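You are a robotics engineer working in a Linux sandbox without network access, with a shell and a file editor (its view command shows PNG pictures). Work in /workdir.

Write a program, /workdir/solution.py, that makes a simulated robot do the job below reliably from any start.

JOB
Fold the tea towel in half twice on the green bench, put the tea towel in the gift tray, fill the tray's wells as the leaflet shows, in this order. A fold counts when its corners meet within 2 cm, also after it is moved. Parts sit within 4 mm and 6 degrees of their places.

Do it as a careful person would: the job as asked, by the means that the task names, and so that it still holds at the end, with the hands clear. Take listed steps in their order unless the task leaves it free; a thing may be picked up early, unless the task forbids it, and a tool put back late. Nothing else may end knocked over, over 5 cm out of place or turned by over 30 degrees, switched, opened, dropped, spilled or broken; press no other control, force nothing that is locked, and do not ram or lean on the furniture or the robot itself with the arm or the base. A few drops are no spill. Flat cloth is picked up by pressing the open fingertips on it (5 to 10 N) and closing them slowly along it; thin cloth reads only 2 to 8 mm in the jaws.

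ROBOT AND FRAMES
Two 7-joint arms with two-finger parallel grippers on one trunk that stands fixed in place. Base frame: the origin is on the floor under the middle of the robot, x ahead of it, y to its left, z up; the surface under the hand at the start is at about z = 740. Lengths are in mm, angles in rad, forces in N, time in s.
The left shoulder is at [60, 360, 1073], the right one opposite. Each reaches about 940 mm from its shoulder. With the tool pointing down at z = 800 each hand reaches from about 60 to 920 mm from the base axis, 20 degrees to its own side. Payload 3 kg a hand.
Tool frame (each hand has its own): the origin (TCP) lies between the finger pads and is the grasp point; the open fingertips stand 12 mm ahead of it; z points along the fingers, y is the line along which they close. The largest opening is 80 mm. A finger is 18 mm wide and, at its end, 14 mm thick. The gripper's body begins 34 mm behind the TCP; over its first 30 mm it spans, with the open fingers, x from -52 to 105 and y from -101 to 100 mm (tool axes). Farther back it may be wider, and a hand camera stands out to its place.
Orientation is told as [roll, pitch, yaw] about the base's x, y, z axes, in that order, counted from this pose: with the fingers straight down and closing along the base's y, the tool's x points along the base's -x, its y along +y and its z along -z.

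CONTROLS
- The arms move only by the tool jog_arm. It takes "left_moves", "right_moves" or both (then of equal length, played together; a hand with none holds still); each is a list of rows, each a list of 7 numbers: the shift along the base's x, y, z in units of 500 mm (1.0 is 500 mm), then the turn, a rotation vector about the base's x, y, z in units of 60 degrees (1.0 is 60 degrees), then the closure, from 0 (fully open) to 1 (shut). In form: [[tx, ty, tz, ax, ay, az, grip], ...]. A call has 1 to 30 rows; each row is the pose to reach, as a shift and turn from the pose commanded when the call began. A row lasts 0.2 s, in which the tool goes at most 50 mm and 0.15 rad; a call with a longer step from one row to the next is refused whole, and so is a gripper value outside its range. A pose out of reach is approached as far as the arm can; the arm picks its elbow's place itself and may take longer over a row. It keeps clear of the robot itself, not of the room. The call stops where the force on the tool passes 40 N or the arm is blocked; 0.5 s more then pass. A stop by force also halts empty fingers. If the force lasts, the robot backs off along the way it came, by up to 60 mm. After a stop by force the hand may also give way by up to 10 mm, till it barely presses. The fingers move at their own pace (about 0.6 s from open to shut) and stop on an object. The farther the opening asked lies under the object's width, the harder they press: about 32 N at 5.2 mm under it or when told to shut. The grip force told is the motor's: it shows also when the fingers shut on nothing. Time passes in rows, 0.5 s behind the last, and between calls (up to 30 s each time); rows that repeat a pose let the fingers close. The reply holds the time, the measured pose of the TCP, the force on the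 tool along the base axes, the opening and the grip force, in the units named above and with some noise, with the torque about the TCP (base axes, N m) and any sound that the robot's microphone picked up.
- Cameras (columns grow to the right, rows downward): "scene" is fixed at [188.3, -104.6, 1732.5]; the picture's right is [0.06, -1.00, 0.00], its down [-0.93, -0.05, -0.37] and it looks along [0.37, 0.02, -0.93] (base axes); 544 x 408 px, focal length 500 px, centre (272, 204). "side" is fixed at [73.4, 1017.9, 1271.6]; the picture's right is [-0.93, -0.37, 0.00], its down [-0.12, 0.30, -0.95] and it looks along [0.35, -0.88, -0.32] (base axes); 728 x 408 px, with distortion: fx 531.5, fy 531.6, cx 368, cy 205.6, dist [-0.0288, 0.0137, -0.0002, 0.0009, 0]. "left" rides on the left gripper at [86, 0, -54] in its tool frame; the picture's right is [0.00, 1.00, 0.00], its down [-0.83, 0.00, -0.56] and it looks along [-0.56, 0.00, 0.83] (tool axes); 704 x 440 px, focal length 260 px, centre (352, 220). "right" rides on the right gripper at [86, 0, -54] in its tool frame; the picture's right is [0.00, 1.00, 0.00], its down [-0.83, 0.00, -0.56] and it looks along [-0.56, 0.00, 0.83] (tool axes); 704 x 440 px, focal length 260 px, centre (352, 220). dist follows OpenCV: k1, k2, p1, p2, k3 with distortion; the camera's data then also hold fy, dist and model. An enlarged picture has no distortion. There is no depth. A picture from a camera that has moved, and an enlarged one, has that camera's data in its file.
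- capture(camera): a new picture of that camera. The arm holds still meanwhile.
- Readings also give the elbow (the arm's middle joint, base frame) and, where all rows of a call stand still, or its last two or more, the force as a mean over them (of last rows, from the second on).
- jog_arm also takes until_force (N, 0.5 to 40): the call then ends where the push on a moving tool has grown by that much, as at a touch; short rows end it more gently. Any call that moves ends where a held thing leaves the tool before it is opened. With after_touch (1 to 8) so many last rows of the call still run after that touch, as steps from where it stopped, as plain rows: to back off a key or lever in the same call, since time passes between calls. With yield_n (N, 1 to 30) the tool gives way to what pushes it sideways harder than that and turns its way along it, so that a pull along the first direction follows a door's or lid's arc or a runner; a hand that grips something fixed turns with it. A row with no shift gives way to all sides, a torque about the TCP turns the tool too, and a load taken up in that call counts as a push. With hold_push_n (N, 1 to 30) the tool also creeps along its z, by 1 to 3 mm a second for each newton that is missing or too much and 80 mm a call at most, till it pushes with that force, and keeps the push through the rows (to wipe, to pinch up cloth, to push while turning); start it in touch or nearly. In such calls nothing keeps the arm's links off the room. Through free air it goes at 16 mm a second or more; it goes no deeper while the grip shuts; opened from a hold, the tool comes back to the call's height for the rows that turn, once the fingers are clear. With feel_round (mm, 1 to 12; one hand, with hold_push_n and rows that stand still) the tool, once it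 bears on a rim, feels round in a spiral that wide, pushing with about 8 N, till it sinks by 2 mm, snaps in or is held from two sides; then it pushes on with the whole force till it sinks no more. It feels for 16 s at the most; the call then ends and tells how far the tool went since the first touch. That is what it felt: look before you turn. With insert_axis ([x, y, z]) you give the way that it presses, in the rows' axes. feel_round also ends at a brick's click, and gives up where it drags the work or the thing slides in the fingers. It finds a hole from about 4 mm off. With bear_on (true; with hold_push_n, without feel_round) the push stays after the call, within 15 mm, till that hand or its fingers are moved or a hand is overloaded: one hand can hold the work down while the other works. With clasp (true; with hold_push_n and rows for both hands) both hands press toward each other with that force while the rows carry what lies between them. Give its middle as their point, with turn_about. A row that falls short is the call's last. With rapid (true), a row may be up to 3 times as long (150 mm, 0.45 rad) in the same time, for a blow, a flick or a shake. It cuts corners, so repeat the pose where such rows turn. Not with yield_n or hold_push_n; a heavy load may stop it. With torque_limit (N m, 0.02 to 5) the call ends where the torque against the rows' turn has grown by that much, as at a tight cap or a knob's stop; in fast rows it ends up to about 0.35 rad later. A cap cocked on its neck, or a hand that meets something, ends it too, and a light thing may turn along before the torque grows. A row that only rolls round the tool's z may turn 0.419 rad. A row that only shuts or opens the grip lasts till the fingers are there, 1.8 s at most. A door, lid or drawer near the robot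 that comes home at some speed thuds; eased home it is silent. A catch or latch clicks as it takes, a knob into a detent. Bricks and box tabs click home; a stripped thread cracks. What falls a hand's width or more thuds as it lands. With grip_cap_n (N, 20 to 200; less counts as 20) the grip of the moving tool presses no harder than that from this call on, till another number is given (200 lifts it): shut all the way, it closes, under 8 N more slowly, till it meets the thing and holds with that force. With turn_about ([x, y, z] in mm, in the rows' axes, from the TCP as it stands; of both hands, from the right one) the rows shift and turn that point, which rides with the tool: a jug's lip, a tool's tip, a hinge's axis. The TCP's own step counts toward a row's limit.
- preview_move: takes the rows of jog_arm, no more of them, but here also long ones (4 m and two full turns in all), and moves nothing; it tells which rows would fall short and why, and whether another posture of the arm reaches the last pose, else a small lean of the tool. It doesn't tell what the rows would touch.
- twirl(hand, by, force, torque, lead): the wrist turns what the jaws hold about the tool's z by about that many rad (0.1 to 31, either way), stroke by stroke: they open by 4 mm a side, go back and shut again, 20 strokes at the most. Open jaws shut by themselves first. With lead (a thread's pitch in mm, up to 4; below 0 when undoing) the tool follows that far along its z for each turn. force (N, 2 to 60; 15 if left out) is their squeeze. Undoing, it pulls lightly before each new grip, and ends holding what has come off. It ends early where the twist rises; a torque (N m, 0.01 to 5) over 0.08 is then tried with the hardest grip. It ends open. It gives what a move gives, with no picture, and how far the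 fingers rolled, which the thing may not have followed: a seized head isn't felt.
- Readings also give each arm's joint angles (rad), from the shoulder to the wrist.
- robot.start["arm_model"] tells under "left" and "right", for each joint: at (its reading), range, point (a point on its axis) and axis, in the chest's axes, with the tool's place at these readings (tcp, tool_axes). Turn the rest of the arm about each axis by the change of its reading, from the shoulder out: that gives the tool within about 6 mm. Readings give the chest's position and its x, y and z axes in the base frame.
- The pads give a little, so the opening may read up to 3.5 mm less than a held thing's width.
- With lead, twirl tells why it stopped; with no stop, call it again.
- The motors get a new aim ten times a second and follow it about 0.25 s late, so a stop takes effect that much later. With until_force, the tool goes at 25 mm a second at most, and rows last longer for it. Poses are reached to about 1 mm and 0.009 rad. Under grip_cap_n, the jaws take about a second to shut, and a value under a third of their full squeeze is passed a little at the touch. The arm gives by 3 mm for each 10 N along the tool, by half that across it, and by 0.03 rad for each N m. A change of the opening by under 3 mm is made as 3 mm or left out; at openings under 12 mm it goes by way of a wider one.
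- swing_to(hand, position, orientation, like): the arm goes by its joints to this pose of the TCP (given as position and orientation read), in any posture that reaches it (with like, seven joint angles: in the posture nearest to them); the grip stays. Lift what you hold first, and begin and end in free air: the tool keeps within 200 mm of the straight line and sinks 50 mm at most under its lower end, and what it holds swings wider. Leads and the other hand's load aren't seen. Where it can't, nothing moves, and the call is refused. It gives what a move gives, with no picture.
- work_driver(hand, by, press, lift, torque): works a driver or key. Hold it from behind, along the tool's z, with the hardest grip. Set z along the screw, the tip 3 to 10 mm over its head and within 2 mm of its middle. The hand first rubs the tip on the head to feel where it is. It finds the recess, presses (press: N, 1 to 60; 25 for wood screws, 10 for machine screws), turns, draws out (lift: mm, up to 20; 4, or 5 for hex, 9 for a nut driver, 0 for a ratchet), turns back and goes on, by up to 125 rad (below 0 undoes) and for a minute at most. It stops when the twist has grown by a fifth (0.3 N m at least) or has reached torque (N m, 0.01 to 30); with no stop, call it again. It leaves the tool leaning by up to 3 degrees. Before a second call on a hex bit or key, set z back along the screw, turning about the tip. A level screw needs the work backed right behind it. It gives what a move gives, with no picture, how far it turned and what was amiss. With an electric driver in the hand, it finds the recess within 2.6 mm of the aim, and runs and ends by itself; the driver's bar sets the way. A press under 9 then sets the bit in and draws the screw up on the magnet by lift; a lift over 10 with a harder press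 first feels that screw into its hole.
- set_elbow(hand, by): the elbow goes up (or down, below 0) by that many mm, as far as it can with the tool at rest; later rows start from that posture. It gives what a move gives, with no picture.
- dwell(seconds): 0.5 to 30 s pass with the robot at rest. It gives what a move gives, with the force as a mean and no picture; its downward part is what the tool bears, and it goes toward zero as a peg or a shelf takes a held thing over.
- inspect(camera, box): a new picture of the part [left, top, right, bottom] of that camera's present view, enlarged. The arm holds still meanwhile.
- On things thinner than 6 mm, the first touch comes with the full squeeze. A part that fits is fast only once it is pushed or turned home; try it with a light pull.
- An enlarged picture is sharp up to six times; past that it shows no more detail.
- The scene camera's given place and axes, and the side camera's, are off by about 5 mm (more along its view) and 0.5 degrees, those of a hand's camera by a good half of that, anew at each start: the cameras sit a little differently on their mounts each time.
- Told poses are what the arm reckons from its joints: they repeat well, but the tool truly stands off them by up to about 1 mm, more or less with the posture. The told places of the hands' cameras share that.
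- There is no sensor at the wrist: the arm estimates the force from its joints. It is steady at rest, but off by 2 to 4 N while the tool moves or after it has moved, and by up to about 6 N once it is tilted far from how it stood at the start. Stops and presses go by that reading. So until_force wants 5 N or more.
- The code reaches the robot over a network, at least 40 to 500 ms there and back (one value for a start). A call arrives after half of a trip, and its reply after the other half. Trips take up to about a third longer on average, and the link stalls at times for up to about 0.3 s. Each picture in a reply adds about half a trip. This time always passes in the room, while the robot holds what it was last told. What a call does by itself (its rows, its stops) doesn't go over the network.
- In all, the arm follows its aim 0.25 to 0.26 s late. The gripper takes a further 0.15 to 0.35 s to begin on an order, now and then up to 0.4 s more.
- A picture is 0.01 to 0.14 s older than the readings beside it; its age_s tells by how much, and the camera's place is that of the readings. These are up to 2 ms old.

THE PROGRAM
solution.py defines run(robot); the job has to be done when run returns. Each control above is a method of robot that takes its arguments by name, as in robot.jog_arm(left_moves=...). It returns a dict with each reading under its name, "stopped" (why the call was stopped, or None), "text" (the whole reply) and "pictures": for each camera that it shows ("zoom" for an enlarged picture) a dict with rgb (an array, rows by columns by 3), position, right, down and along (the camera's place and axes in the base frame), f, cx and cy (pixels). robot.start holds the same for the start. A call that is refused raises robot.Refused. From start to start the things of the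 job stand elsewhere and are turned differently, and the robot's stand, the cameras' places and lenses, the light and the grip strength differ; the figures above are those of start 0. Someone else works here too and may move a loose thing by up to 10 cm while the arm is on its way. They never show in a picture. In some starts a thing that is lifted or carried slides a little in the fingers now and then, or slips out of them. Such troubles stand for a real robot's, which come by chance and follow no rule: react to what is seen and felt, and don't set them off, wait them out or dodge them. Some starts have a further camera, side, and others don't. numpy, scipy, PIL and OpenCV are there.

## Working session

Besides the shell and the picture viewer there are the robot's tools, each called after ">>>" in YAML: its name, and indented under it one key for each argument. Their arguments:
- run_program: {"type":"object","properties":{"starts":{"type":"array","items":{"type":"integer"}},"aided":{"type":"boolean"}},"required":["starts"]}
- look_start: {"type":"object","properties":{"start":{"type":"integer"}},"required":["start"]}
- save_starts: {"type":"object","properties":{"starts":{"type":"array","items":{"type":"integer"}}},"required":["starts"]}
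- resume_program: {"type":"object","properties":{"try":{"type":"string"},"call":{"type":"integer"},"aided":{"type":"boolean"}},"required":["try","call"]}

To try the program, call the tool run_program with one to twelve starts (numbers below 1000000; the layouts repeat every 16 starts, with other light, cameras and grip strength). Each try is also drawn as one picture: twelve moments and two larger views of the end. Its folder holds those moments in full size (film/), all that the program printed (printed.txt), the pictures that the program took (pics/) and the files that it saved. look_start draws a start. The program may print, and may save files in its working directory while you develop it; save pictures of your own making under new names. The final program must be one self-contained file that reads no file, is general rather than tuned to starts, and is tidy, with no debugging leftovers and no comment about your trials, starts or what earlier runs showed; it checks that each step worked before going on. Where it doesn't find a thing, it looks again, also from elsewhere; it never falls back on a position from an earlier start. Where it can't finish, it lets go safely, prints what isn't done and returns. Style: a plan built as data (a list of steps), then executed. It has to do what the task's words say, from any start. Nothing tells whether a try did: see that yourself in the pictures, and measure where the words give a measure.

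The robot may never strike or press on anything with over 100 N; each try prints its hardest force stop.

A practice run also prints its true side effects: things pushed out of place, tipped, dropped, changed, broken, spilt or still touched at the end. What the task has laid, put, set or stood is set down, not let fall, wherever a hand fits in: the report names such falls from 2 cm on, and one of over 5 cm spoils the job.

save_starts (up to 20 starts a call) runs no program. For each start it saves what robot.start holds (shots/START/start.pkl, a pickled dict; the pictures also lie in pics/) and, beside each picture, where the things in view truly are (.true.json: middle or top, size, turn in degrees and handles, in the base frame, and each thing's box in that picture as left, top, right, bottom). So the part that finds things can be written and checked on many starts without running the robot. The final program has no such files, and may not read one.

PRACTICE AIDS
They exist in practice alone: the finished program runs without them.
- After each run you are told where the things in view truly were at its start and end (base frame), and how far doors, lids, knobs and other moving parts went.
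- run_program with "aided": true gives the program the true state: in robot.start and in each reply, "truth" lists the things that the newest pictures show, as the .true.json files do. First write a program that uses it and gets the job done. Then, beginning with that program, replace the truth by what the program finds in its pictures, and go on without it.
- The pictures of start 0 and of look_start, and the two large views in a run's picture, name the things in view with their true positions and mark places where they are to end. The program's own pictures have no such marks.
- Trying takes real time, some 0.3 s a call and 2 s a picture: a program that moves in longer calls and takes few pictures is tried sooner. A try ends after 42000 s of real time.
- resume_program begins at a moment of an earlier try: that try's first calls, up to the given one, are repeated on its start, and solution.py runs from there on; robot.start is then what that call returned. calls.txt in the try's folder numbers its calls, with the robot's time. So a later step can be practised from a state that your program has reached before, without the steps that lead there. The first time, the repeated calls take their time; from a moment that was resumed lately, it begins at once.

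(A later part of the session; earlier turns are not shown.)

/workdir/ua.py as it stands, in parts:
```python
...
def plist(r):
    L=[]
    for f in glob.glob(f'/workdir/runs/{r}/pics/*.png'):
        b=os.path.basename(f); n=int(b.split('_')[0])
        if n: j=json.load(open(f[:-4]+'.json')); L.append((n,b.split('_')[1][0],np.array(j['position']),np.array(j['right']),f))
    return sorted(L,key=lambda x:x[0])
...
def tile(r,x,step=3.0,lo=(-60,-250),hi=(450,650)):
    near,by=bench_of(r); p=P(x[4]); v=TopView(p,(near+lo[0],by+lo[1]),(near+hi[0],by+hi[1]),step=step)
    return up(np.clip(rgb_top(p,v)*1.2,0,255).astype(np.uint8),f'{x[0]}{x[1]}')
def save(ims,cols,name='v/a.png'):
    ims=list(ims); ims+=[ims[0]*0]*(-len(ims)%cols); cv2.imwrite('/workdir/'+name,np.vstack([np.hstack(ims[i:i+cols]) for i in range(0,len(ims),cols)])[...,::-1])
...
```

```bash
cd /workdir; cat src/h_pack.py src/d_cloth.py
```

```text
def grid(xs, ys, zs):
    return np.array(np.meshgrid(xs, ys, zs)).reshape(3, -1).T


class Errand(namedtuple('Errand', 'part pick way place')):
    """A part with the poses for taking, carrying and setting it down."""

    def is_low(self):
        """Whether the part, should it slip, meets the bench before it leaves the fingers."""
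        return self.way[:, 2].max() < self.pick[2] + 18

    def lifting(self):
        """How high the part is carried, summed over its way."""
        return sum(self.way[:, 2] - self.pick[2])


class Packer:
    """Moves the parts with the right hand, low over the bench and clear of their neighbours."""

    HAND = 'right'
    BITE = 10.0         # how far under a part's top the TCP holds it
    PLAY = 22.0         # how much wider than the top the jaws come down
    # Points on the gripper's body, its plug, its camera and the wrist, in tool axes.
    BODY = np.vstack([grid([-19, 19], np.linspace(-101, 101, 13), [-34, -70, -105]),
                      grid([-35, -53], [-17, 17], [-45, -82]), grid([55, 75, 95, 110], [-15, 15], [-48, -80]),
                      [[*55 * heading(angle), -108] for angle in np.arange(12) * math.pi / 6]])
    # Points under the forearm, from the tool's axis towards the shoulder and aside.
    FOREARM = grid([40, 90, 140, 190], [-45, 0, 45], [0]) @ [1, 1j, 0]

    def __init__(self, cell):
        self.cell, self.arms = cell, cell.arms
        self.errand, self.stood = None, {kind: [] for kind in LEAFLET}

    # -- looking

    def survey(self):
        """Looks down from one place after another until the tray and all parts are found."""
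        cell = self.cell
        low, high = vec(cell.near + 4, cell.right_edge + 8), vec(cell.near + 700, cell.left_edge - 8)
        self.arms.opening[self.HAND] = 80.0
        cell.travel(left=cell.rest_pose('left'))
        pictures, relief = [], None
        for ahead, aside in [(130, 170), (130, 390), (340, 610), (340, 390), (340, 170), (130, 610), (30, 170),
                             (30, 70), (130, 800), (300, 800), (240, 500), (240, 280), (240, 60), (420, 280)]:
            xy = vec(cell.near + ahead, cell.right_edge + aside)
            view = airborne(self.HAND, xy, 1100, min(math.pi, easy_yaw(self.HAND, xy) + 2.35))
            view[4] = max(view[4], 0.4)
            if within_reach(self.HAND, view):
                cell.travel(right=view)
                pictures.append(cell.picture(self.HAND))
            if len(pictures) >= 5:
                with contextlib.suppress(Trouble):
                    tray = Tray(pictures, low, high)
                    relief = Relief(pictures, low, high, tray, find_parts(pictures, low, high, tray, self.stood))
            if relief and len(relief.parts) == len(LEAFLET):
                break
        self.arms.untwist(self.HAND, most=0.25)
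        if not relief:
            raise Trouble('the gift tray is nowhere to be seen')
        return relief

    def calibrate(self, tray):
        """Looks at the wells from four sides to learn how the camera sits on its mount."""
        cell = self.cell
        sightings = [[] for _ in tray.wells]
        for turn, height in (2.2, 380), (0.9, 260), (-0.9, 380), (-2.2, 260):
            yaw = easy_yaw(self.HAND, tray.strip) + turn
            cell.travel(right=cell.viewpoint(self.HAND, tray.strip, height, yaw, 0.4))
            picture = cell.picture(self.HAND)
            for mark, well, radius in zip(sightings, tray.wells, WELL_RADII):
                seen = find_circle(picture, well, WELL_RIM, radius, within=20)
                if seen is not None:
                    mark.append((picture, picture.pixels([*seen, WELL_RIM])))
        if sum(map(len, sightings)) < 11:
            raise Trouble('the wells do not show from all sides')
        cell.mount[self.HAND] = find_mount([mark for mark in sightings if mark], WELL_RIM)

    def pinpoint(self, near, z, radius, yaw, floor, colour=None):
        """The middle of a circle, seen from close above it."""
        self.cell.travel(right=airborne(self.HAND, near, max(z + 90, floor), yaw))
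        self.arms.untwist(self.HAND, most=0.35)
        middle = find_circle(self.cell.picture(self.HAND), near, z, radius, colour, 12 if colour else 20)
        if middle is None:
            raise Trouble('something is no longer where it was seen')
        return middle

    # -- room for the hand

    def holding(self, kind, xy, foot, yaw, tilt):
        """The pose that holds a part standing on this level; it leans about the jaws' own line."""
        return pose(xy, foot + kind.height - self.BITE, yaw, tilt * heading(yaw))

    def lowest(self, relief, heights, kind, xy, yaw, tilt, play):
        """How low the TCP can go, at these places and yaws, before the hand or the forearm meets something."""
        inner = kind.radius + play / 2
        fingers = np.vstack([grid([-9, 9], [inner, inner + 14], [12]), grid([-9, 9], [inner + 26], [-20])])
        points = np.vstack([self.BODY, fingers, fingers * [1, -1, 1]]) @ tool_axes(pose((0, 0), 0, 0, (tilt, 0))).T
        turn, home = (np.exp(1j * angle)[..., None] for angle in (yaw, np.angle((SHOULDER[self.HAND] - xy) @ [1, 1j])))
        lean = math.sin(tilt) * turn

        def clearing(offsets, above):
            places = xy[..., None, :] + np.stack([offsets.real, offsets.imag], axis=-1)
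            return (relief.view.at(heights, places) - above).max(axis=-1)

        under_forearm = 210 * math.cos(tilt) + 88 * (lean / home).real - 60
        return np.maximum(clearing(turn * (points @ [1, 1j, 0]), points[:, 2]),
                          clearing(home * self.FOREARM - 210 * lean, under_forearm))

    def best_hold(self, relief, heights, kind, xy, foot, tilt, wish):
        """The pose with the most room around it, turned as little as may be from a wished yaw."""
        options, yaws = [], easy_yaw(self.HAND, xy) + np.linspace(-2.4, 2.4, 49)
        for yaw, lowest in zip(yaws, self.lowest(relief, heights, kind, xy, yaws, tilt, self.PLAY)):
            p = self.holding(kind, xy, foot, yaw, tilt)
            if within_reach(self.HAND, p) and within_reach(self.HAND, shifted(p, dz=50)):
                options.append((min(p[2] - lowest, 16) - 0.6 * abs(yaw - wish), p))
        return max(options, key=lambda option: option[0], default=(-math.inf, None))

    def plan(self, relief, part, xy, foot):
        """The errand that brings a part to a place on this level, or None where there is no room."""
        heights, options = relief.without(part), []
        for tilt in 0, 0.2, -0.2, 0.3, 0.4, -0.4, 0.5, 0.6, -0.6, -0.75:
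            room, place = self.best_hold(relief, heights, part.kind, xy, foot, tilt, 0.0)
            if place is not None:
                room_there, pick = self.best_hold(relief, heights, part.kind, part.xy, part.foot, tilt, place[3])
                if pick is not None and norm(part.xy - SHOULDER[self.HAND]) > REACH:
                    room, place = self.best_hold(relief, heights, part.kind, xy, foot, tilt, pick[3])
                options.append((min(room, room_there), min(room, room_there) - 3 * abs(tilt), pick, place))
        room, _, pick, place = max(options, key=lambda option: option[1], default=(0, 0, None, None))
        return Errand(part, pick, self.low_way(relief, part, pick, place), place) if room > 3 else None

    def plan_aside(self, relief, part):
        """An errand to the free strip to the right of the tray, a low one if there is any."""
        cell, errands = self.cell, []
        room = ndimage.distance_transform_edt(relief.without(part) < BENCH + 5) * relief.view.step
        spots = grid(cell.near + np.arange(60, 480, 30), cell.right_edge + vec(75, 150), [0])[:, :2]
        spots = [xy for xy in spots if 330 < norm(xy - SHOULDER[self.HAND]) < 750 and relief.view.at(room, xy) > 50]
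        for xy in spots[:5]:
            errands += filter(None, [self.plan(relief, part, xy, BENCH)])
            if errands and errands[-1].is_low():
                break
        return min(errands, key=lambda errand: errand.way[:, 2].max(), default=None)

    def low_way(self, relief, part, pick, place):
        """From above one pose to above the other: round things where there is room, else just over them."""
        view, heights, kind, tilt = relief.view, relief.without(part), part.kind, pick[4:] @ heading(pick[3])
        ground = view.highest(relief.without(part, 200), kind.girth + 8)

        def yaw_and_foot(xy):
            gone, left = (np.linalg.norm(xy - p[:2], axis=-1) for p in (pick, place))
            yaw = np.interp(gone / (gone + left + 0.01), [0.15, 0.6], [pick[3], place[3]])
            return yaw, np.maximum(np.maximum(view.at(ground, xy) + 13 * (view.at(ground, xy) > BENCH), BENCH + 7),
                                   self.lowest(relief, heights, kind, xy, yaw, tilt, 0) + 6 + self.BITE - kind.height)

        yaws, feet = (cv2.resize(layer, heights.shape[::-1]) for layer in yaw_and_foot(view.xy[::2, ::2]))
        lifts, out = feet - BENCH, np.abs((view.xy - SHOULDER[self.HAND]) @ [1, 1j] - 170 * tilt * np.exp(1j * yaws))
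        barred = np.pad(((out < 280) | (out > REACH + 25))[10:-10, 10:-10], 10, constant_values=True)
        track = view.easiest_track(view.highest(lifts, 6) + 0.1 * view.highest(lifts, 18) - 5 + 150 * barred,
                                   pick[:2], place[:2])
        way = np.array([self.holding(kind, xy, foot, yaw, tilt) for xy, yaw, foot in zip(track, *yaw_and_foot(track))])
        way[:, 2] = ndimage.maximum_filter1d(way[:, 2], 3)
        rises = np.diff(way[:, 2], prepend=pick[2], append=place[2])
        kept = (np.arange(len(way)) % 5 == 0) | (np.abs(rises[:-1]) > 3) | (np.abs(rises[1:]) > 3)
        return np.repeat(way, kept * (1 + (rises[:-1] > 15)), axis=0)

    # -- the hand on the parts

    def check_hold(self, kind):
        if abs(self.arms.width(self.HAND) - 2 * kind.radius) > 6:
            raise Trouble(f'the {kind.name} is not between the fingers')

    def bring(self, relief, errand):
        """Takes a part and brings it to just above its place."""
        arms, kind, (part, pick, _, place) = self.arms, errand.part.kind, errand
        floor = max(p.foot + p.kind.height for p in relief.parts if norm(p.xy - part.xy) < 170) + 25
        arms.opening[self.HAND] = 2 * kind.radius + self.PLAY
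        pick[:2] = self.pinpoint(part.xy, part.foot + kind.height, kind.radius, pick[3], floor, kind.colour)
        self.errand = errand._replace(way=self.low_way(relief, part, pick, place))
        arms.go(right=[at_height(pick, arms.aim[self.HAND][2]), shifted(pick, dz=self.BITE + 22)])
        if arms.move(step=5, options={'until_force': 10}, right=pick):
            raise Trouble(f'the hand met something at the {kind.name}')
        arms.set_jaws(0, self.HAND)
        self.check_hold(kind)
        arms.go(right=self.errand.way, rest=1)
        self.check_hold(kind)

    def lower(self, place):
        """Goes down until the part bears on something; tells how far above its place that is."""
        for force in 6, 10:
            self.arms.move(step=4, options={'until_force': force}, right=shifted(place, dz=-5))
            short = self.arms.measured(self.HAND)[2] - place[2]
            if short < 3:
                break
        return short

    def release(self):
        arms = self.arms
        arms.set_jaws(2 * self.errand.part.kind.radius + self.PLAY, self.HAND)
        arms.move(step=30, right=shifted(arms.aim[self.HAND], dz=70))
        here = arms.aim[self.HAND]
        self.stood[self.errand.part.kind].append(here[:2])
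        self.errand = None
        arms.move(right=airborne(self.HAND, here[:2], max(here[2], 1000), here[3]))

    def put_back(self):
        """Stands a part that is still in the hand where it was taken, and lets go."""
        arms = self.arms
        if self.errand:
            part, pick, way, _ = self.errand
            if arms.holds(self.HAND) and arms.width(self.HAND) > 2 * part.kind.radius - 6:
                here = arms.aim[self.HAND]
                back = way[int(np.argmin([norm(p[:2] - here[:2]) for p in way]))::-1] + vec(0, 0, 12, 0, 0, 0)
                arms.move(right=[at_height(here, max(here[2], back[0][2])), *back])
                self.lower(pick)
            self.release()

    def set_aside(self, relief, parts, urgent):
        """Stands one of these parts aside: one with a low way, and of such an urgent one."""
        errands = []
        for part in sorted(parts, key=lambda part: (not urgent(part), part.xy[1])):
            errands += filter(None, [self.plan_aside(relief, part)])
            if errands and errands[-1].is_low():
                break
        if not errands:
            raise Trouble('the hand has no room to stand a part aside')
        errand = errands[-1] if errands[-1].is_low() else errands[0]
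        self.bring(relief, errand)
        if self.lower(errand.place) > 3:
            self.straighten()
        self.release()

    def straighten(self):
        """A part that has slid down onto the bench trails behind the hand: the hand goes back over its foot."""
        part, _, way, place = self.errand
        back = 0.15 * part.kind.height * unit(way[-3:, :2].mean(axis=0) - place[:2])
        self.arms.move(step=4, rest=1, right=shifted(self.arms.aim[self.HAND], *back))

    def seat(self, relief, errand, well):
        """Brings a part to its well and sets it in, feeling round for the way where it has met the rim."""
        arms, place = self.arms, errand.place
        place[:2] = self.pinpoint(relief.tray.wells[well], WELL_RIM, WELL_RADII[well], place[3], 940)
        self.bring(relief, errand)
        arms.move(right=shifted(place, dz=36))
        if 12 < self.lower(place) < 24:
            arms.jog({self.HAND: [(arms.aim[self.HAND], 0)] * 5}, hold_push_n=8, feel_round=4, insert_axis=[0, 0, -1])
        if arms.measured(self.HAND)[2] > place[2] + 12:
            raise Trouble(f'the {errand.part.kind.name} does not go into its well')
        self.release()


# ---------------------------------------------------------------- the towel's outline

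LONG, SHORT = 450.0, 320.0      # the towel's sides
TWO_SHEETS = 1.65               # the least that a pleat reads in the jaws
FOUR_SHEETS = 3.25              # and a pleat of two layers
CHECK = 39.0                    # from stripe to stripe
BLUNT = 0.21                    # the bluntness from which on a corner is surely turned up or under


class Outline:
    """The towel's silhouette on the bench."""

    def __init__(self, view):
        self.view, self.mask = view, np.pad(view.towel()[1:-1, 1:-1], 1)
        self.points = view.xy[self.mask]
        if len(self.points) * view.step ** 2 < 1200:
            raise Trouble('the towel is not in view')
        self.area = len(self.points) * view.step ** 2
        self.depth = ndimage.distance_transform_edt(self.mask) * view.step
        self.middle = self.points.mean(axis=0)

    def thickest(self):
        score = self.depth[self.mask] - 0.3 * np.linalg.norm(self.points - self.middle, axis=1)
        return self.points[np.argmax(score)]

    def tip(self, outwards, around=None, within=90.0):
        """The sharp point that reaches farthest outwards, and the way into the cloth from it."""
        angle = 2 * math.pi * self.view.share(self.mask, 40)
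        rim = self.mask & (self.depth < 1.5 * self.view.step)
        if around is not None:
            rim &= np.linalg.norm(self.view.xy - around, axis=-1) < within
        if rim.sum() < 10:
            raise Trouble('no corner of the towel is where it should lie')
        score = self.view.xy[rim] @ outwards - 70 * np.maximum(angle[rim], 1.2) - 25 * angle[rim]
        tip = self.view.xy[rim][np.argmax(score)]
        close = self.points[np.linalg.norm(self.points - tip, axis=1) < 70]
        return tip, unit(close.mean(axis=0) - tip)

    def fill(self, tip, radius=45.0):
        """The angle that the cloth takes up around a tip."""
        close = np.linalg.norm(self.points - tip, axis=1) < radius
        return 2 * close.sum() * self.view.step ** 2 / radius ** 2

    def cross_section(self, spot, direction):
        """The middle and half the width of the cloth along a line through spot."""
        steps = np.arange(70.0)
        runs = [np.argmin(np.append(self.view.at(self.mask, spot + side * steps[:, None] * direction), False))
                for side in (1, -1)]
        return spot + direction * np.clip((runs[0] - runs[1]) / 2, -15, 15), sum(runs) / 2

    def edges(self, spot, direction, band=30.0):
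        """The two places where a band through spot leaves the cloth, the one ahead last."""
        steps = np.arange(-LONG, LONG, 0.5)
        lines = spot + np.linspace(-band / 2, band / 2, 15)[:, None, None] * across(direction)
        inside = self.view.at(self.mask, lines + steps[:, None] * direction)
        if not inside.any(axis=1).all():
            raise Trouble('the towel does not lie as expected')
        return (spot + steps[inside.argmax(axis=1)].mean() * direction,
                spot + steps[::-1][inside[:, ::-1].argmax(axis=1)].mean() * direction)

    def stripes(self, spot, radius, angles):
        """The strength and the phase of the check's wave around a spot, in each of these directions."""
        offsets = self.view.xy - spot
        weights = np.exp(-2 * (offsets ** 2).sum(axis=-1) / radius ** 2) * (self.depth > 4)
        close = weights > 0.02
        if close.sum() < 50:
            raise Trouble('the towel does not lie as expected')
        weights, blue = weights[close] / weights[close].sum(), self.view.blue[close]
        blue = blue - weights @ blue
        waves = np.exp(2j * math.pi / CHECK * offsets[close] @ [np.cos(angles), np.sin(angles)])
        return weights * blue @ waves / math.sqrt(weights @ blue ** 2)

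    def weave(self, spot):
        """The direction of the stripes around a spot, up to a quarter turn."""
        angles = np.arange(90) * math.pi / 90
        return angles[np.argmax(np.abs(self.stripes(spot, 50, angles)).reshape(2, 45).sum(axis=0))]

    def box(self):
        """Middle, long axis (pointing left), length and width of the box around it."""
        middle, (a, b), degrees = cv2.minAreaRect(self.points.astype(np.float32))
        angle = math.radians(degrees) + (0 if a >= b else math.pi / 2)
        return vec(*middle), heading(nearest_turn(angle, math.pi / 2, math.pi)), max(a, b), min(a, b)

    def packet_axes(self):
        """Middle of the twice folded towel, the way along its fold to the far end and the way to its open side."""
        middle, axis = self.box()[:2]
        along = axis * math.copysign(1, axis[0])
        return middle, along, across(along)

    def corner(self, outwards, around=None):
        """The middle of what reaches farthest outwards, be it sharp or blunt."""
        points = self.points if around is None else self.points[np.linalg.norm(self.points - around, axis=1) < 80]
        if len(points) < 50:
            raise Trouble('no corner of the towel is where it should lie')
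        return points[points @ outwards > (points @ outwards).max() - 3].mean(axis=0)

    def bisectors(self):
        """Out through the near right, near left, far left and far right corner."""
        axis = self.box()[1]
        return [unit(a * axis + b * across(axis)) for a, b in ((-1, 1), (1, 1), (1, -1), (-1, -1))]

    def corners(self):
        return np.array([self.corner(outwards) for outwards in self.bisectors()])

    def bluntness(self, corner):
        """How much wider the angle at a corner is than at one that lies open."""
        return self.fill(corner, 30) - 2.22

    def lies_flat(self):
        """Whether it lies across the bench with its full sides and diagonals and with square corners."""
        corners = self.corners()
        sides = np.linalg.norm(corners - np.roll(corners, -1, axis=0), axis=1)
        diagonals = np.linalg.norm(corners[:2] - corners[2:], axis=1)
        return (self.area > 0.99 * LONG * SHORT and abs(self.box()[1][0]) < 0.3
                and np.abs(sides - (LONG, SHORT, LONG, SHORT) - 5).max() < 14
                and diagonals.mean() > math.hypot(LONG, SHORT) - 6.5
                and max(map(self.bluntness, corners)) < BLUNT)

    def lies_face_up(self):
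        """The check sits off the middle of the flat towel, and the back shows it mirrored."""
        middle, axis = self.box()[:2]
        return np.angle(self.stripes(middle, LONG, angle_of(axis) + vec(0, math.pi / 2))).prod() < 0

    def pattern(self, ways, insets):
        """The check's waves at the spot that lies so far inside the two edges from which these ways lead."""
        spot = self.middle
        for way in *ways, ways[0]:
            spot = self.edges(spot, way, 20)[0] + 30 * way
        return self.stripes(spot + (vec(*insets) - 30) @ ways, 65, vec(*map(angle_of, ways)))

    def top_layer_shift(self, flat):
        """How far the packet's top corner, which was the flat towel's near right one, is from its place."""
        axis, (_, along, out) = flat.box()[1], self.packet_axes()
        waves = self.pattern((along, -out), (56, 66)) / flat.pattern((axis, -across(axis)), (54, 56))
        return norm(np.angle(waves)) * CHECK / (2 * math.pi)

    def is_neat_packet(self, slack):
        """Whether no layer sticks out at the open end and the top layer's stripes run on to the edges."""
        middle, along, out = self.packet_axes()
        angles = angle_of(along) + np.linspace(-0.1, 0.1, 9)
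        lengthwise, crosswise = (np.abs(self.stripes(middle - 40 * along, 140, angles + turn)).max() + 0.012 * slack
                                 for turn in (0, math.pi / 2))
        return (math.dist(*self.edges(middle - 85 * along, out, 20)) < SHORT / 2 + 11.5 + slack
                and math.dist(*self.edges(middle + 55 * out, along, 20)) < LONG / 2 + 7 + slack
                and lengthwise > 0.335 and crosswise > 0.315)

    def lies_folded(self):
        _, _, length, width = self.box()
        return 0.82 * length * width < self.area < 0.58 * LONG * SHORT and length < SHORT + 40

    def whole(self):
        """Whether the picture goes on all round the towel."""
        return (self.view.grow(self.mask, 6) & ~self.view.seen).sum() * self.view.step ** 2 < 300
```

```bash
cd /workdir; ls; for s in 210 212 213; do d=$(ls -d */*167_start$s* 2>/dev/null | head -1); echo $d; head -30 $d/printed.txt | cut -c1-200; done; cat ua.py
```

```text
__pycache__
ch.py
circ.py
cl.py
common.py
cv2_.py
cv_.py
cz.py
d2.py
d3.py
d4.py
d5.py
d6.py
d7.py
data
dev.py
ds.py
e1.py
ed.py
exp
fk.py
fl.py
fo.sh
fs.sh
fst.py
k2.py
kin.py
l2.py
l3.py
l4.py
lay.py
lf.py
lg.sh
lk.py
lk2.py
ll.py
ln.sh
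ly.py
mk.sh
mock.py
ne.py
old
pc.py
pics
pk.py
pl.py
pv.sh
raw.py
rk.py
rs.sh
runs
rz.py
sh.py
shots
show.sh
solution.py
sq.py
src
start0
sv.py
sv2.py
t1.py
t2.py
tf.py
th.py
tp.py
tq.py
tq2.py
tv.py
tw.py
two.sh
ua.py
uc.py
up.py
v
views.py
zm.py
runs/167_start210
Could not fold the towel in half again: after the second fold the corners do not meet.
While spreading the towel: the left hand stayed 251 mm short: stopped in row 12 (right hand): the force on the tool passed its limit at 65 N (the readings are from after the stop) (hand on the other a
While spreading the towel: the towel does not come between the fingers.
While spreading the towel: the towel does not come between the fingers.
While spreading the towel: the towel does not come between the fingers.
While spreading the towel: the towel does not come between the fingers.
While spreading the towel: the towel does not come between the fingers.
While spreading the towel: the towel does not come between the fingers.
While spreading the towel: the towel does not come between the fingers.
While spreading the towel: the towel does not come between the fingers.
While spreading the towel: the towel does not come between the fingers.
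While spreading the towel: the towel does not come between the fingers.
While spreading the towel: the towel does not come between the fingers.
While spreading the towel: the towel does not come between the fingers.
While spreading the towel: the towel does not come between the fingers.
While spreading the towel: the towel does not come between the fingers.
While spreading the towel: the towel does not come between the fingers.
While spreading the towel: the towel does not come between the fingers.
While spreading the towel: the towel does not come between the fingers.
While spreading the towel: the towel does not come between the fingers.
While spreading the towel: the towel does not come between the fingers.
While spreading the towel: the towel does not come between the fingers.
While spreading the towel: the towel does not come between the fingers.
While spreading the towel: the towel does not come between the fingers.
While spreading the towel: the towel does not come between the fingers.
While spreading the towel: the towel does not come between the fingers.
While spreading the towel: the towel does not come between the fingers.
While spreading the towel: the towel does not come between the fingers.
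Could not spread the towel: the towel does not come to lie flat.
While spreading the towel: the towel does not come between the fingers.
runs/167_start212
Could not fold the towel in half again: after the second fold the corners do not meet.
Could not fold the towel in half again: after the second fold the corners do not meet.
While spreading the towel: the left hand stayed 339 mm short: None.
Could not spread the towel: the towel is nowhere to be seen.
Could not spread the towel: the towel is nowhere to be seen.
Could not spread the towel: the towel is nowhere to be seen.
Could not spread the towel: the towel is nowhere to be seen.
Not done: spread the towel; fold the towel in half; fold the towel in half again; find the tray again; put the towel in the tray; stand the pocket flask in well 1; stand the tea tin in well 2; stand t
runs/167_start213
Could not stand the parts clear of the folding place: the tea tin is not between the fingers.
Could not stand the parts clear of the folding place: the hand has no room to stand a part aside.
Could not stand the parts clear of the folding place: the hand has no room to stand a part aside.
Could not stand the parts clear of the folding place: the hand has no room to stand a part aside.
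Could not stand the parts clear of the folding place: the hand has no room to stand a part aside.
Could not stand the parts clear of the folding place: the hand has no room to stand a part aside.
Not done: stand the parts clear of the folding place; spread the towel; fold the towel in half; fold the towel in half again; find the tray again; put the towel in the tray; stand the pocket flask in 
"""views of an unaided run"""
from dev import *
def plist(r):
    L=[]
    for f in glob.glob(f'/workdir/runs/{r}/pics/*.png'):
        b=os.path.basename(f); n=int(b.split('_')[0])
        if n: j=json.load(open(f[:-4]+'.json')); L.append((n,b.split('_')[1][0],np.array(j['position']),np.array(j['right']),f))
    return sorted(L,key=lambda x:x[0])
def overviews(r): return [x for x in plist(r) if x[2][2]>1100 and x[3][1]>.9 and x[0]>5]
def tile(r,x,step=3.0,lo=(-60,-250),hi=(450,650)):
    near,by=bench_of(r); p=P(x[4]); v=TopView(p,(near+lo[0],by+lo[1]),(near+hi[0],by+hi[1]),step=step)
    return up(np.clip(rgb_top(p,v)*1.2,0,255).astype(np.uint8),f'{x[0]}{x[1]}')
def save(ims,cols,name='v/a.png'):
    ims=list(ims); ims+=[ims[0]*0]*(-len(ims)%cols); cv2.imwrite('/workdir/'+name,np.vstack([np.hstack(ims[i:i+cols]) for i in range(0,len(ims),cols)])[...,::-1])
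if __name__=='__main__':
    r=sys.argv[1]; a,b=int(sys.argv[2]),int(sys.argv[3]); cols=int(sys.argv[4]); L=(plist if 'all' in sys.argv else overviews)(r)
    L=[x for x in L if a<=x[0]<=b]; print([x[0] for x in L]); save([tile(r,x,4.0) for x in L[:36]],cols)
```

```bash
cd /workdir; for s in 208 209 210 211 212 213 214 215 216 217 218 219; do echo "$s: $(tail -1 runs/167_start$s/calls.txt | cut -c1-60) | $(grep -c 'Could not fold the towel in half again' runs/167_start$s/printed.txt) refolds"; done; sed -n 392,425p runs/167_start210/calls.txt | cut -c1-260; echo; sed -n 448,530p runs/167_start212/calls.txt | cut -c1-200; python ua.py 167_start212 450 530 6 all
```

```text
208: 2906 7442.3 s jog_arm | 7 refolds
209: 421 943.0 s jog_arm | 0 refolds
210: 2912 6861.6 s jog_arm | 1 refolds
211: 722 1894.8 s jog_arm | 1 refolds
212: 529 1469.1 s jog_arm | 2 refolds
213: 197 412.2 s jog_arm | 0 refolds
214: 426 1047.1 s jog_arm | 0 refolds
215: 1236 2997.5 s jog_arm | 2 refolds
216: 435 949.2 s jog_arm | 0 refolds
217: 933 2289.9 s swing_to | 1 refolds
218: 432 1010.7 s jog_arm | 0 refolds
219: 3380 8706.2 s jog_arm | 2 refolds
392 1004.5 s jog_arm
393 1009.5 s jog_arm
394 1014.0 s jog_arm
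395 1014.9 s jog_arm
396 1016.5 s jog_arm
397 1017.6 s jog_arm
398 1022.1 s jog_arm
399 1022.3 s capture
400 1023.6 s jog_arm
401 1025.5 s jog_arm
402 1026.5 s jog_arm
403 1031.6 s jog_arm
404 1031.8 s capture
405 1032.2 s capture
406 1034.6 s jog_arm
407 1036.5 s jog_arm
408 1050.5 s jog_arm
409 1052.4 s jog_arm
410 1053.6 s set_elbow
411 1054.8 s set_elbow
412 1058.9 s jog_arm
413 1060.3 s jog_arm
414 1065.8 s jog_arm
415 1068.7 s jog_arm
416 1070.8 s jog_arm
417 1071.8 s jog_arm
418 1076.9 s jog_arm
419 1077.1 s capture
420 1082.4 s jog_arm
421 1084.5 s jog_arm
422 1087.0 s jog_arm
423 1090.4 s jog_arm
424 1092.3 s jog_arm
425 1096.8 s jog_arm

448 1264.6 s jog_arm
449 1273.5 s jog_arm
450 1275.5 s jog_arm
451 1276.8 s set_elbow
452 1282.3 s jog_arm
453 1288.9 s jog_arm
454 1293.0 s jog_arm
455 1293.4 s capture
456 1297.2 s jog_arm
457 1297.6 s capture
458 1300.7 s jog_arm
459 1302.9 s jog_arm
460 1307.2 s jog_arm
461 1309.1 s jog_arm
462 1310.5 s set_elbow
463 1312.4 s set_elbow
464 1315.9 s jog_arm
465 1319.4 s jog_arm
466 1324.3 s jog_arm
467 1325.3 s jog_arm
468 1327.4 s jog_arm
469 1328.8 s jog_arm
470 1333.7 s jog_arm
471 1334.0 s capture
472 1337.9 s jog_arm
473 1338.3 s capture
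474 1341.1 s jog_arm
475 1343.2 s jog_arm
476 1346.1 s jog_arm
477 1348.2 s jog_arm
478 1350.5 s set_elbow
479 1354.6 s jog_arm
480 1356.6 s jog_arm
481 1360.5 s jog_arm
482 1363.4 s jog_arm
483 1364.7 s jog_arm
484 1366.5 s jog_arm
485 1368.1 s jog_arm
486 1373.2 s jog_arm
487 1378.0 s jog_arm
488 1383.0 s swing_to
489 1387.2 s jog_arm
490 1389.4 s swing_to
491 1389.8 s capture
492 1392.9 s jog_arm
493 1393.3 s capture
494 1396.6 s jog_arm
495 1397.0 s capture
496 1400.2 s jog_arm
497 1400.5 s capture
498 1402.6 s jog_arm
499 1405.9 s jog_arm
500 1410.2 s jog_arm
501 1410.7 s capture
502 1413.8 s jog_arm
503 1414.3 s capture
504 1417.6 s jog_arm
505 1418.0 s capture
506 1421.2 s jog_arm
507 1421.6 s capture
508 1423.8 s jog_arm
509 1427.1 s jog_arm
510 1431.4 s jog_arm
511 1431.8 s capture
512 1434.9 s jog_arm
513 1435.3 s capture
514 1438.7 s jog_arm
515 1439.0 s capture
516 1442.2 s jog_arm
517 1442.6 s capture
518 1444.8 s jog_arm
519 1448.1 s jog_arm
520 1452.4 s jog_arm
521 1452.7 s capture
522 1455.8 s jog_arm
523 1456.2 s capture
524 1459.6 s jog_arm
525 1460.0 s capture
526 1463.2 s jog_arm
527 1463.6 s capture
528 1465.7 s jog_arm
529 1469.1 s jog_arm
[450, 468, 472, 480, 482, 496, 502, 514, 516, 530]
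```

View /workdir/v/a.png

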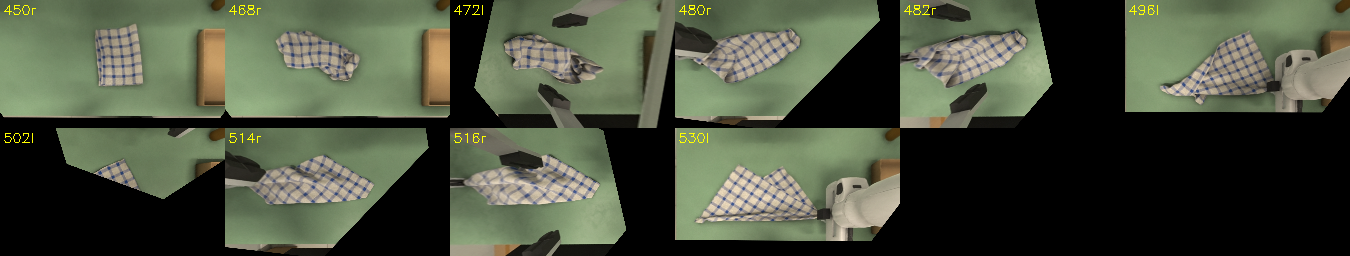

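```bash
cd /workdir; ls runs/167_start212/pics/*.png | xargs -n1 basename | tail -24 | tr '\n' ' '; echo; grep -c capture runs/167_start212/calls.txt; ls runs/167_start212/film; python - <<'E'
from ua import *
ims=[]
for r,a,b in (('167_start212',440,497),('167_start210',360,460)):
    caps=[int(l.split()[0]) for l in open(f'runs/{r}/calls.txt') if 'capture' in l]
    L=plist(r); print(len(caps),len(L))
    for c,x in zip(caps,L):
        if a<=c<=b:
            print(r,c,x[0],x[1],x[2].round()); ims.append(tile(r,(c,)+x[1:],3.0))
save(ims,6)
E
```

```text
480_right.png 482_right.png 496_left.png 502_left.png 514_right.png 516_right.png 530_left.png 532_left.png 551_right.png 553_right.png 555_right.png 557_right.png 561_right.png 563_right.png 565_right.png 567_right.png 571_right.png 574_right.png 576_right.png 578_right.png 582_right.png 584_right.png 586_right.png 588_right.png 
88
00_0s.png
01_39s.png
02_91s.png
03_142s.png
04_206s.png
05_345s.png
06_491s.png
07_758s.png
08_889s.png
09_1041s.png
10_1289s.png
11_1469s.png
88 88
167_start212 445 502 l [485. 228. 940.]
167_start212 455 514 r [ 401.  118. 1038.]
167_start212 457 516 r [467.  58. 939.]
167_start212 471 530 l [ 274.  339. 1158.]
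167_start212 473 532 l [456. 429. 938.]
167_start212 491 551 r [ 254.  243. 1160.]
167_start212 493 553 r [ 195.    7. 1160.]
167_start212 495 555 r [ 345.  242. 1160.]
167_start212 497 557 r [ 345.    7. 1159.]
196 196
167_start210 362 415 l [629. 250. 937.]
167_start210 371 425 r [ 558.  -14. 1036.]
167_start210 377 431 l [630. 276. 939.]
167_start210 385 440 r [ 558.  -14. 1037.]
167_start210 387 442 r [511.  21. 937.]
167_start210 399 454 l [ 433.  208. 1158.]
167_start210 404 459 r [671.  77. 936.]
167_start210 405 460 l [527. 524. 940.]
167_start210 419 475 r [ 413.  112. 1162.]
167_start210 430 487 r [ 412.  108. 1156.]
167_start210 438 495 r [ 413.  110. 1160.]
167_start210 459 517 r [ 413.  109. 1160.]
```

View /workdir/v/a.png

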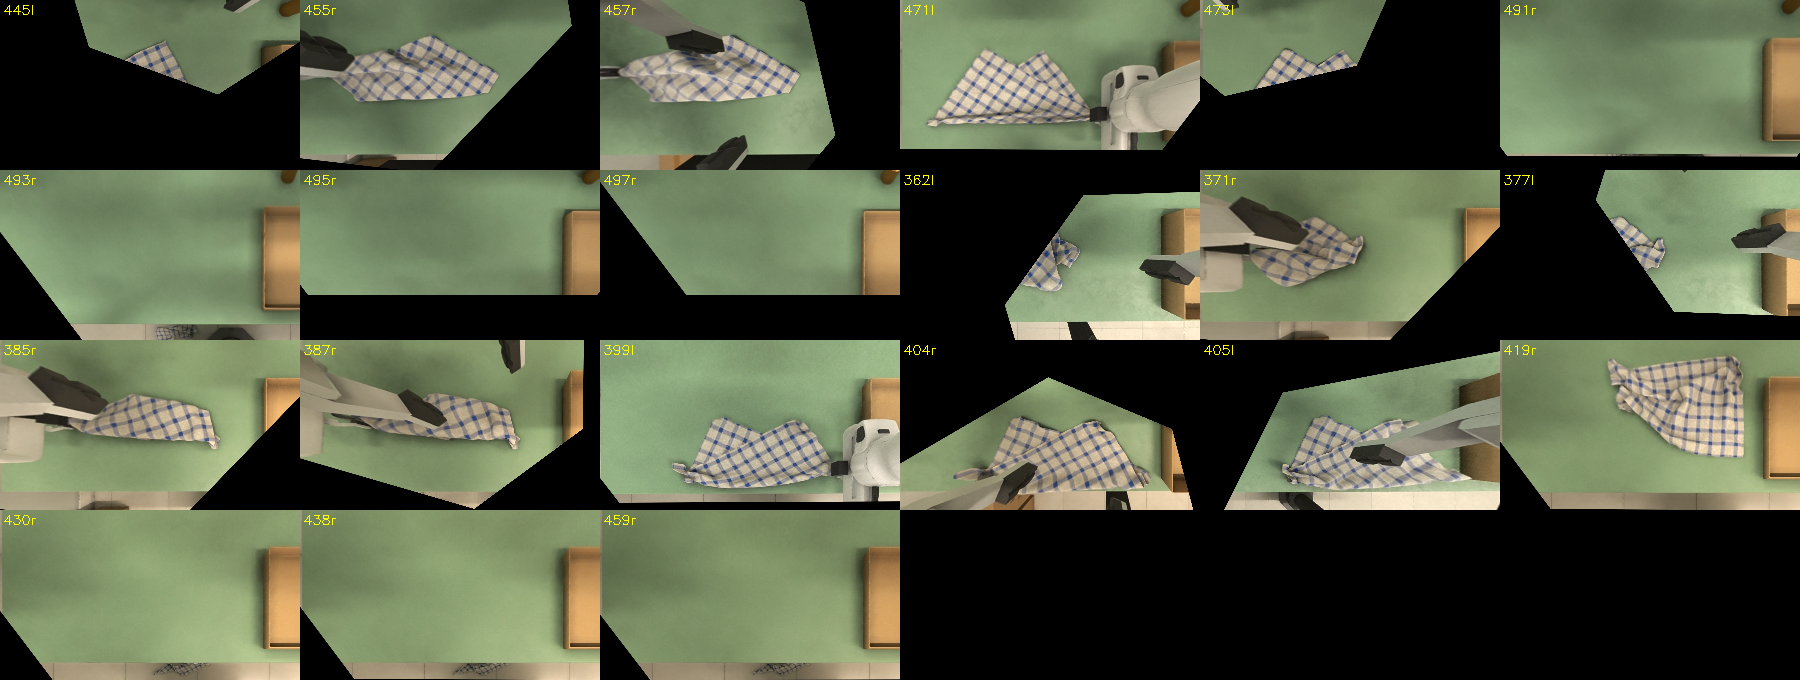

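```bash
cd /workdir; sed -n 60,123p src/c_parts.py; cat pv.sh; cat exp/w1.py 2>/dev/null | head -70; cat mock.py | head -80; cat l2.py | head -30
```

```text
        teal = teal >= max(2, teal.max() / 3)
        patches, count = ndimage.label(view.grow(teal, 6))
        strip = teal & (patches == 1 + np.argmax(np.bincount(patches.ravel(), minlength=2)[1:]))
        if not count or strip.sum() < 500:
            raise Trouble('the gift tray is not in view')
        middle, sides, degrees = cv2.minAreaRect(view.xy[strip].astype(np.float32))
        if not (240 < max(sides) < 290 and 55 < min(sides) < 95):
            raise Trouble('the gift tray is not wholly in view')
        self.strip = vec(*middle)
        self.along = heading(math.radians(degrees) + (0 if sides[0] > sides[1] else math.pi / 2))
        green = np.any([v.bench() for v in views], axis=0)
        beside = self.strip + np.linspace(-90, 90, 10)[:, None] * self.along
        left, right = (view.at(green, beside + aside * across(self.along)).sum() for aside in (110, -110))
        if left > right:
            self.along = -self.along
        self.wells = [self.strip + (1.5 - i) * WELL_PITCH * self.along for i in range(len(LEAFLET))]
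        self.compartment = self.strip + 139 * across(self.along)

    def covers(self, xy, margin=0.0):
        offsets = xy - self.strip
        return ((np.abs(offsets @ self.along) < 140 + margin)
                & (np.abs(offsets @ across(self.along) - 102) < 143 + margin))

    def encloses(self, points):
        """Whether the points lie within the walls of the large compartment."""
        return (np.abs((points - self.compartment) @ np.transpose([self.along, across(self.along)])) < (142, 108)).all()

    def corners(self):
        return np.array([self.strip + a * self.along + b * across(self.along) for a in (-140, 140) for b in (-41, 245)])

    def holds(self, part, well):
        return part.kind is LEAFLET[well] and norm(part.xy - self.wells[well]) < 18


class Relief:
    """How high the things on the bench stand, for keeping the hand off them."""

    def __init__(self, pictures, low, high, tray, parts):
        views = [TopView(picture, low, high, BENCH, 4.0) for picture in pictures]
        self.view = view = views[0]
        self.tray, self.parts = tray, parts
        known = tray.covers(view.xy, 12) | np.any([v.bench() for v in views], axis=0)
        for part in parts:
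            known |= np.linalg.norm(view.xy - part.xy, axis=-1) < 60
        towel = view.grow(np.any([v.towel() for v in views], axis=0), 8) & ~known
        other = view.grow(view.grow(view.grow(~known & ~towel, -8), 40), -32)
        sloping = np.minimum(260, 10 + 2.2 * view.step * ndimage.distance_transform_edt(other))
        self.fixed = BENCH + np.maximum(other * sloping, 60 * towel)
        self.fixed[tray.covers(view.xy, 3)] = TRAY_RIM

    def is_filled(self, well):
        return any(self.tray.holds(part, well) for part in self.parts)

    def loose_parts(self):
        return [part for part in self.parts if not any(self.tray.holds(part, well) for well in range(len(LEAFLET)))]

    def without(self, taken, slope=8):
        """The heights with one part taken away; they fall off steeply beside each thing."""
        heights = self.fixed
        for part in self.parts:
            if part is not taken:
                gap = np.linalg.norm(self.view.xy - part.xy, axis=-1) - part.kind.girth - 3
                heights = np.maximum(heights, part.foot + part.kind.height - slope * np.maximum(gap, 0))
        return heights
#!/bin/bash
cd /workdir; ./mk.sh $1 >/dev/null; echo "$2" >> solution.py
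real_run=run
def run(robot):
    robot,S,true=spied(robot,PAR.get('cap',1300))
    hook(Towel,'rake',after=lambda r,t,h,*a:print(' rake',[t.arms.width(h) for h in HANDS],round(t.cell.near)))
    hook(Towel,'corner_height',after=lambda r,*a:print(f' >height {r:.1f}'))
    def layers(tag):
        q=robot.cor[S['order']]; d=(q-q[0])[:,:2]; f=lambda v:','.join(f'{x:.0f}' for x in v); print(f" >{tag} y{f(d[1:,1])} x{f(d[1:,0])} z{f(q[:,2]-740)} {gap(robot)[:6]}")
    def first(*a): q=robot.cor; i=np.argsort(q[:,1]); R,L=sorted(i[:2],key=lambda k:-q[k,2]),sorted(i[2:],key=lambda k:q[k,2]); S['order']=L+R
    hook(Folder,'fold_again',before=first,after=lambda *a:layers('fold'))
    hook(Folder,'stroke_down',before=lambda *a:layers('laid'))
    hook(Folder,'plough',after=lambda r,f,*a:layers(f"plough {f.arms.width('left')} {f.arms.width('right')}"))
    hook(Folder,'put_in_tray',after=lambda *a:layers('tray'))
    hook(Arms,'can_follow',after=lambda r,*a:r or print(' cannot'))
    def vary(*a):
        if PAR.get('vary'): g=np.random.default_rng(robot.n); v={k:x[g.integers(len(x))] for k,x in PAR['vary'].items()}; [setattr(Folder,k,x) for k,x in v.items()]; print(' rake',list(map(int,np.hstack(list(v.values())))))
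    hook(Folder,'fold_once',before=vary)
    def again(r,j):
        if robot.t<PAR.get('again',0): raise Trouble('again')
    act=PLAN[6].action
    PLAN[6]=PLAN[6]._replace(action=lambda j:again(act(j),j))
    try: real_run(robot)
    except Enough: print('enough')
    except Exception: print('CRASH',traceback.format_exc()[-600:])
# offline smoke test: kinematic robot, flat painted towel that cycles through shapes
import sys,pickle,os,runpy,numpy as np,cv2,math
from scipy.spatial.transform import Rotation as Rot
R0=np.diag([-1.,1.,-1.])
class Refused(Exception): pass
class Mock:
    Refused=Refused
    def __init__(s,shapes):
        s.start=pickle.load(open('/workdir/shots/0/start.pkl','rb')); s.t=0; s.shapes=shapes; s.k=0
        s.p={h:np.array(s.start[h+'_position'],float) for h in('left','right')}; s.R={h:R0.copy() for h in s.p}; s.w={h:80. for h in s.p}; s.hold={h:False for h in s.p}
        s.start['truth']=s.truth()
    def truth(s): return [dict(name='tea towel',own_corners=[[0,0,741]]*4,lies_open=.3,top_z=900)]+[t for t in __import__('json').load(open('/workdir/shots/0/pics/000_scene.true.json'))['things'] if t['name']!='tea towel']
    def reply(s,stopped=None):
        d=dict(time=s.t,stopped=stopped,text='',pictures={},truth=s.truth())
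        for h in s.p: d.update({h+'_position':s.p[h].tolist(),h+'_orientation':Rot.from_matrix(s.R[h]@R0).as_euler('xyz').tolist(),h+'_width':s.w[h],h+'_ft_force':[0,0,0],h+'_torque':[0,0,0],h+'_finger_force':0,h+'_joint angles':[0]*7})
        return d
    def dwell(s,seconds): return s.reply()
    def jog_arm(s,left_moves=None,right_moves=None,**k):
        if left_moves and right_moves: assert len(left_moves)==len(right_moves)
        for h,m in(('left',left_moves),('right',right_moves)):
            if not m: continue
            assert 1<=len(m)<=30; m=np.array(m); lim=3 if k.get('rapid') else 1
            d=np.diff(np.vstack([np.zeros(3),m[:,:3]]),axis=0)*500; assert np.linalg.norm(d,axis=1).max()<=50.01*lim,d
            r=[Rot.identity()]+[Rot.from_rotvec(x*math.pi/3) for x in m[:,3:6]]
            assert max((b*a.inv()).magnitude() for a,b in zip(r,r[1:]))<=0.1501*lim
            s.p[h]=s.p[h]+m[-1,:3]*500; s.R[h]=r[-1].as_matrix()@s.R[h]; w=80*(1-m[-1,6])
            if 'hold_push_n' in k: s.p[h][2]=754
            if s.hold[h] and w>20 and h=='left': s.k+=1
            s.hold[h]=w<3; s.w[h]=max(w,3.0); n=len(m)
        s.t+=0.2*n+.5; return s.reply('touch' if 'until_force' in k else None)
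    def capture(s,camera):
        if camera not in s.p: return dict(pictures={camera:s.start['pictures']['scene']},text='',stopped=None)
        R=s.R[camera]; pos=s.p[camera]+R@[86,0,-54]; ax=[R@v for v in([0,1,0],[-.8253,0,-.5646],[-.5646,0,.8253])]
        v,u=np.indices((440,704)); ray=((u-352)/260)[...,None]*ax[0]+((v-220)/260)[...,None]*ax[1]+ax[2]
        P=pos+ray*((742-pos[2])/np.minimum(ray[...,2:],-1e-3)); x,y=P[...,0],P[...,1]
        im=np.full((440,704,3),120,np.uint8); im[(x>330)&(x<1060)&(abs(y+50)<640)]=(90,115,92)
        cx,cy,a,b,ang=s.shapes[min(s.k,len(s.shapes)-1)]; X=(x-cx)*math.cos(ang)+(y-cy)*math.sin(ang); Y=-(x-cx)*math.sin(ang)+(y-cy)*math.cos(ang)
        m=(abs(X)<a/2)&(abs(Y)<b/2); im[m]=(130,125,118); im[m&((X%40<10)|(Y%40<10))]=(70,80,120)
        return dict(pictures={camera:dict(rgb=im,position=pos,right=ax[0],down=ax[1],along=ax[2],f=260,cx=352,cy=220)},text='',stopped=None)
shapes=eval(sys.argv[1]) if len(sys.argv)>1 else [(500,200,180,300,.3),(500,300,200,400,.4),(500,300,120,350,.1),(510,330,250,450,0),(510,330,320,450,0)]
os.makedirs('/tmp/mk',exist_ok=True); os.chdir('/tmp/mk'); r=Mock(shapes)
runpy.run_path('/workdir/solution.py')['run'](r); print('mock ok',r.t)
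from pk import *
def cors(r,c):
    cor=None
    L=open(f'runs/{r}/log.txt').read().split('\n')
    for i,l in enumerate(L[:-1]):
        if L[i+1].startswith('      ['): cor=np.array([m.split() for m in re.findall(r'\[([^\]]*)\]',L[i+1])],float)
        if l.startswith(f'{c} '): return cor
def mount_of(r):
    near,by=bench_of(r); pics=[P(pic_at(r,c)) for c in surveys(r)[0]]
    tray=Tray(pics,vec(near+4,by-632),vec(near+700,by+632)); sight=[[] for _ in range(4)]
    for c in caps(r,'calibrate')[:4]:
        p=P(pic_at(r,c))
        for m,w,rad in zip(sight,tray.wells,WELL_RADII):
            s=find_circle(p,w,WELL_RIM,rad,within=20)
            if s is not None: m.append((p,p.pixels([*s,WELL_RIM])))
    return find_mount([m for m in sight if m],WELL_RIM)
if __name__=='__main__':
  for s in 132,133,138,142,144:
    r=f'164_start{s}'; mt=mount_of(r); pk=caps(r,'packet>outline')
    for i,c in enumerate(caps(r,'low_look')):
        fl=744 if i==2 else 740; q=cors(r,c)
        a,b=P(pic_at(r,max(k for k in pk if k<c))),P(pic_at(r,c)); a.remount(mt); b.remount(mt)
        o=out(a,fl); m,ax=o.box()[:2]; ax=ax*np.sign(ax[0]); ac=across(ax)
        lo=Outline(TopView(b,m-230,m+230,fl+4,1.0)); res=[]
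        for back in 85,95:
          spot=m-back*ax; pts=[]
          for p,u in (a,o),(b,lo):
            e=u.edges(spot,ac,10)[1]; pts.append(((e-spot)@ac,(e-p.position[:2])@ac/(p.position[2]-fl-4)))
          res.append(round(4+(pts[1][0]-pts[0][0])/(pts[1][1]-pts[0][1]),1)); res.append(round(pts[1][0]-pts[0][0]))
        print(s,i,res,'true z',np.sort(q[:,2]-fl),'y',((q[np.argsort(q[:,2]),:2]-spot)@ac).round(),np.round(pts,2).tolist())
```

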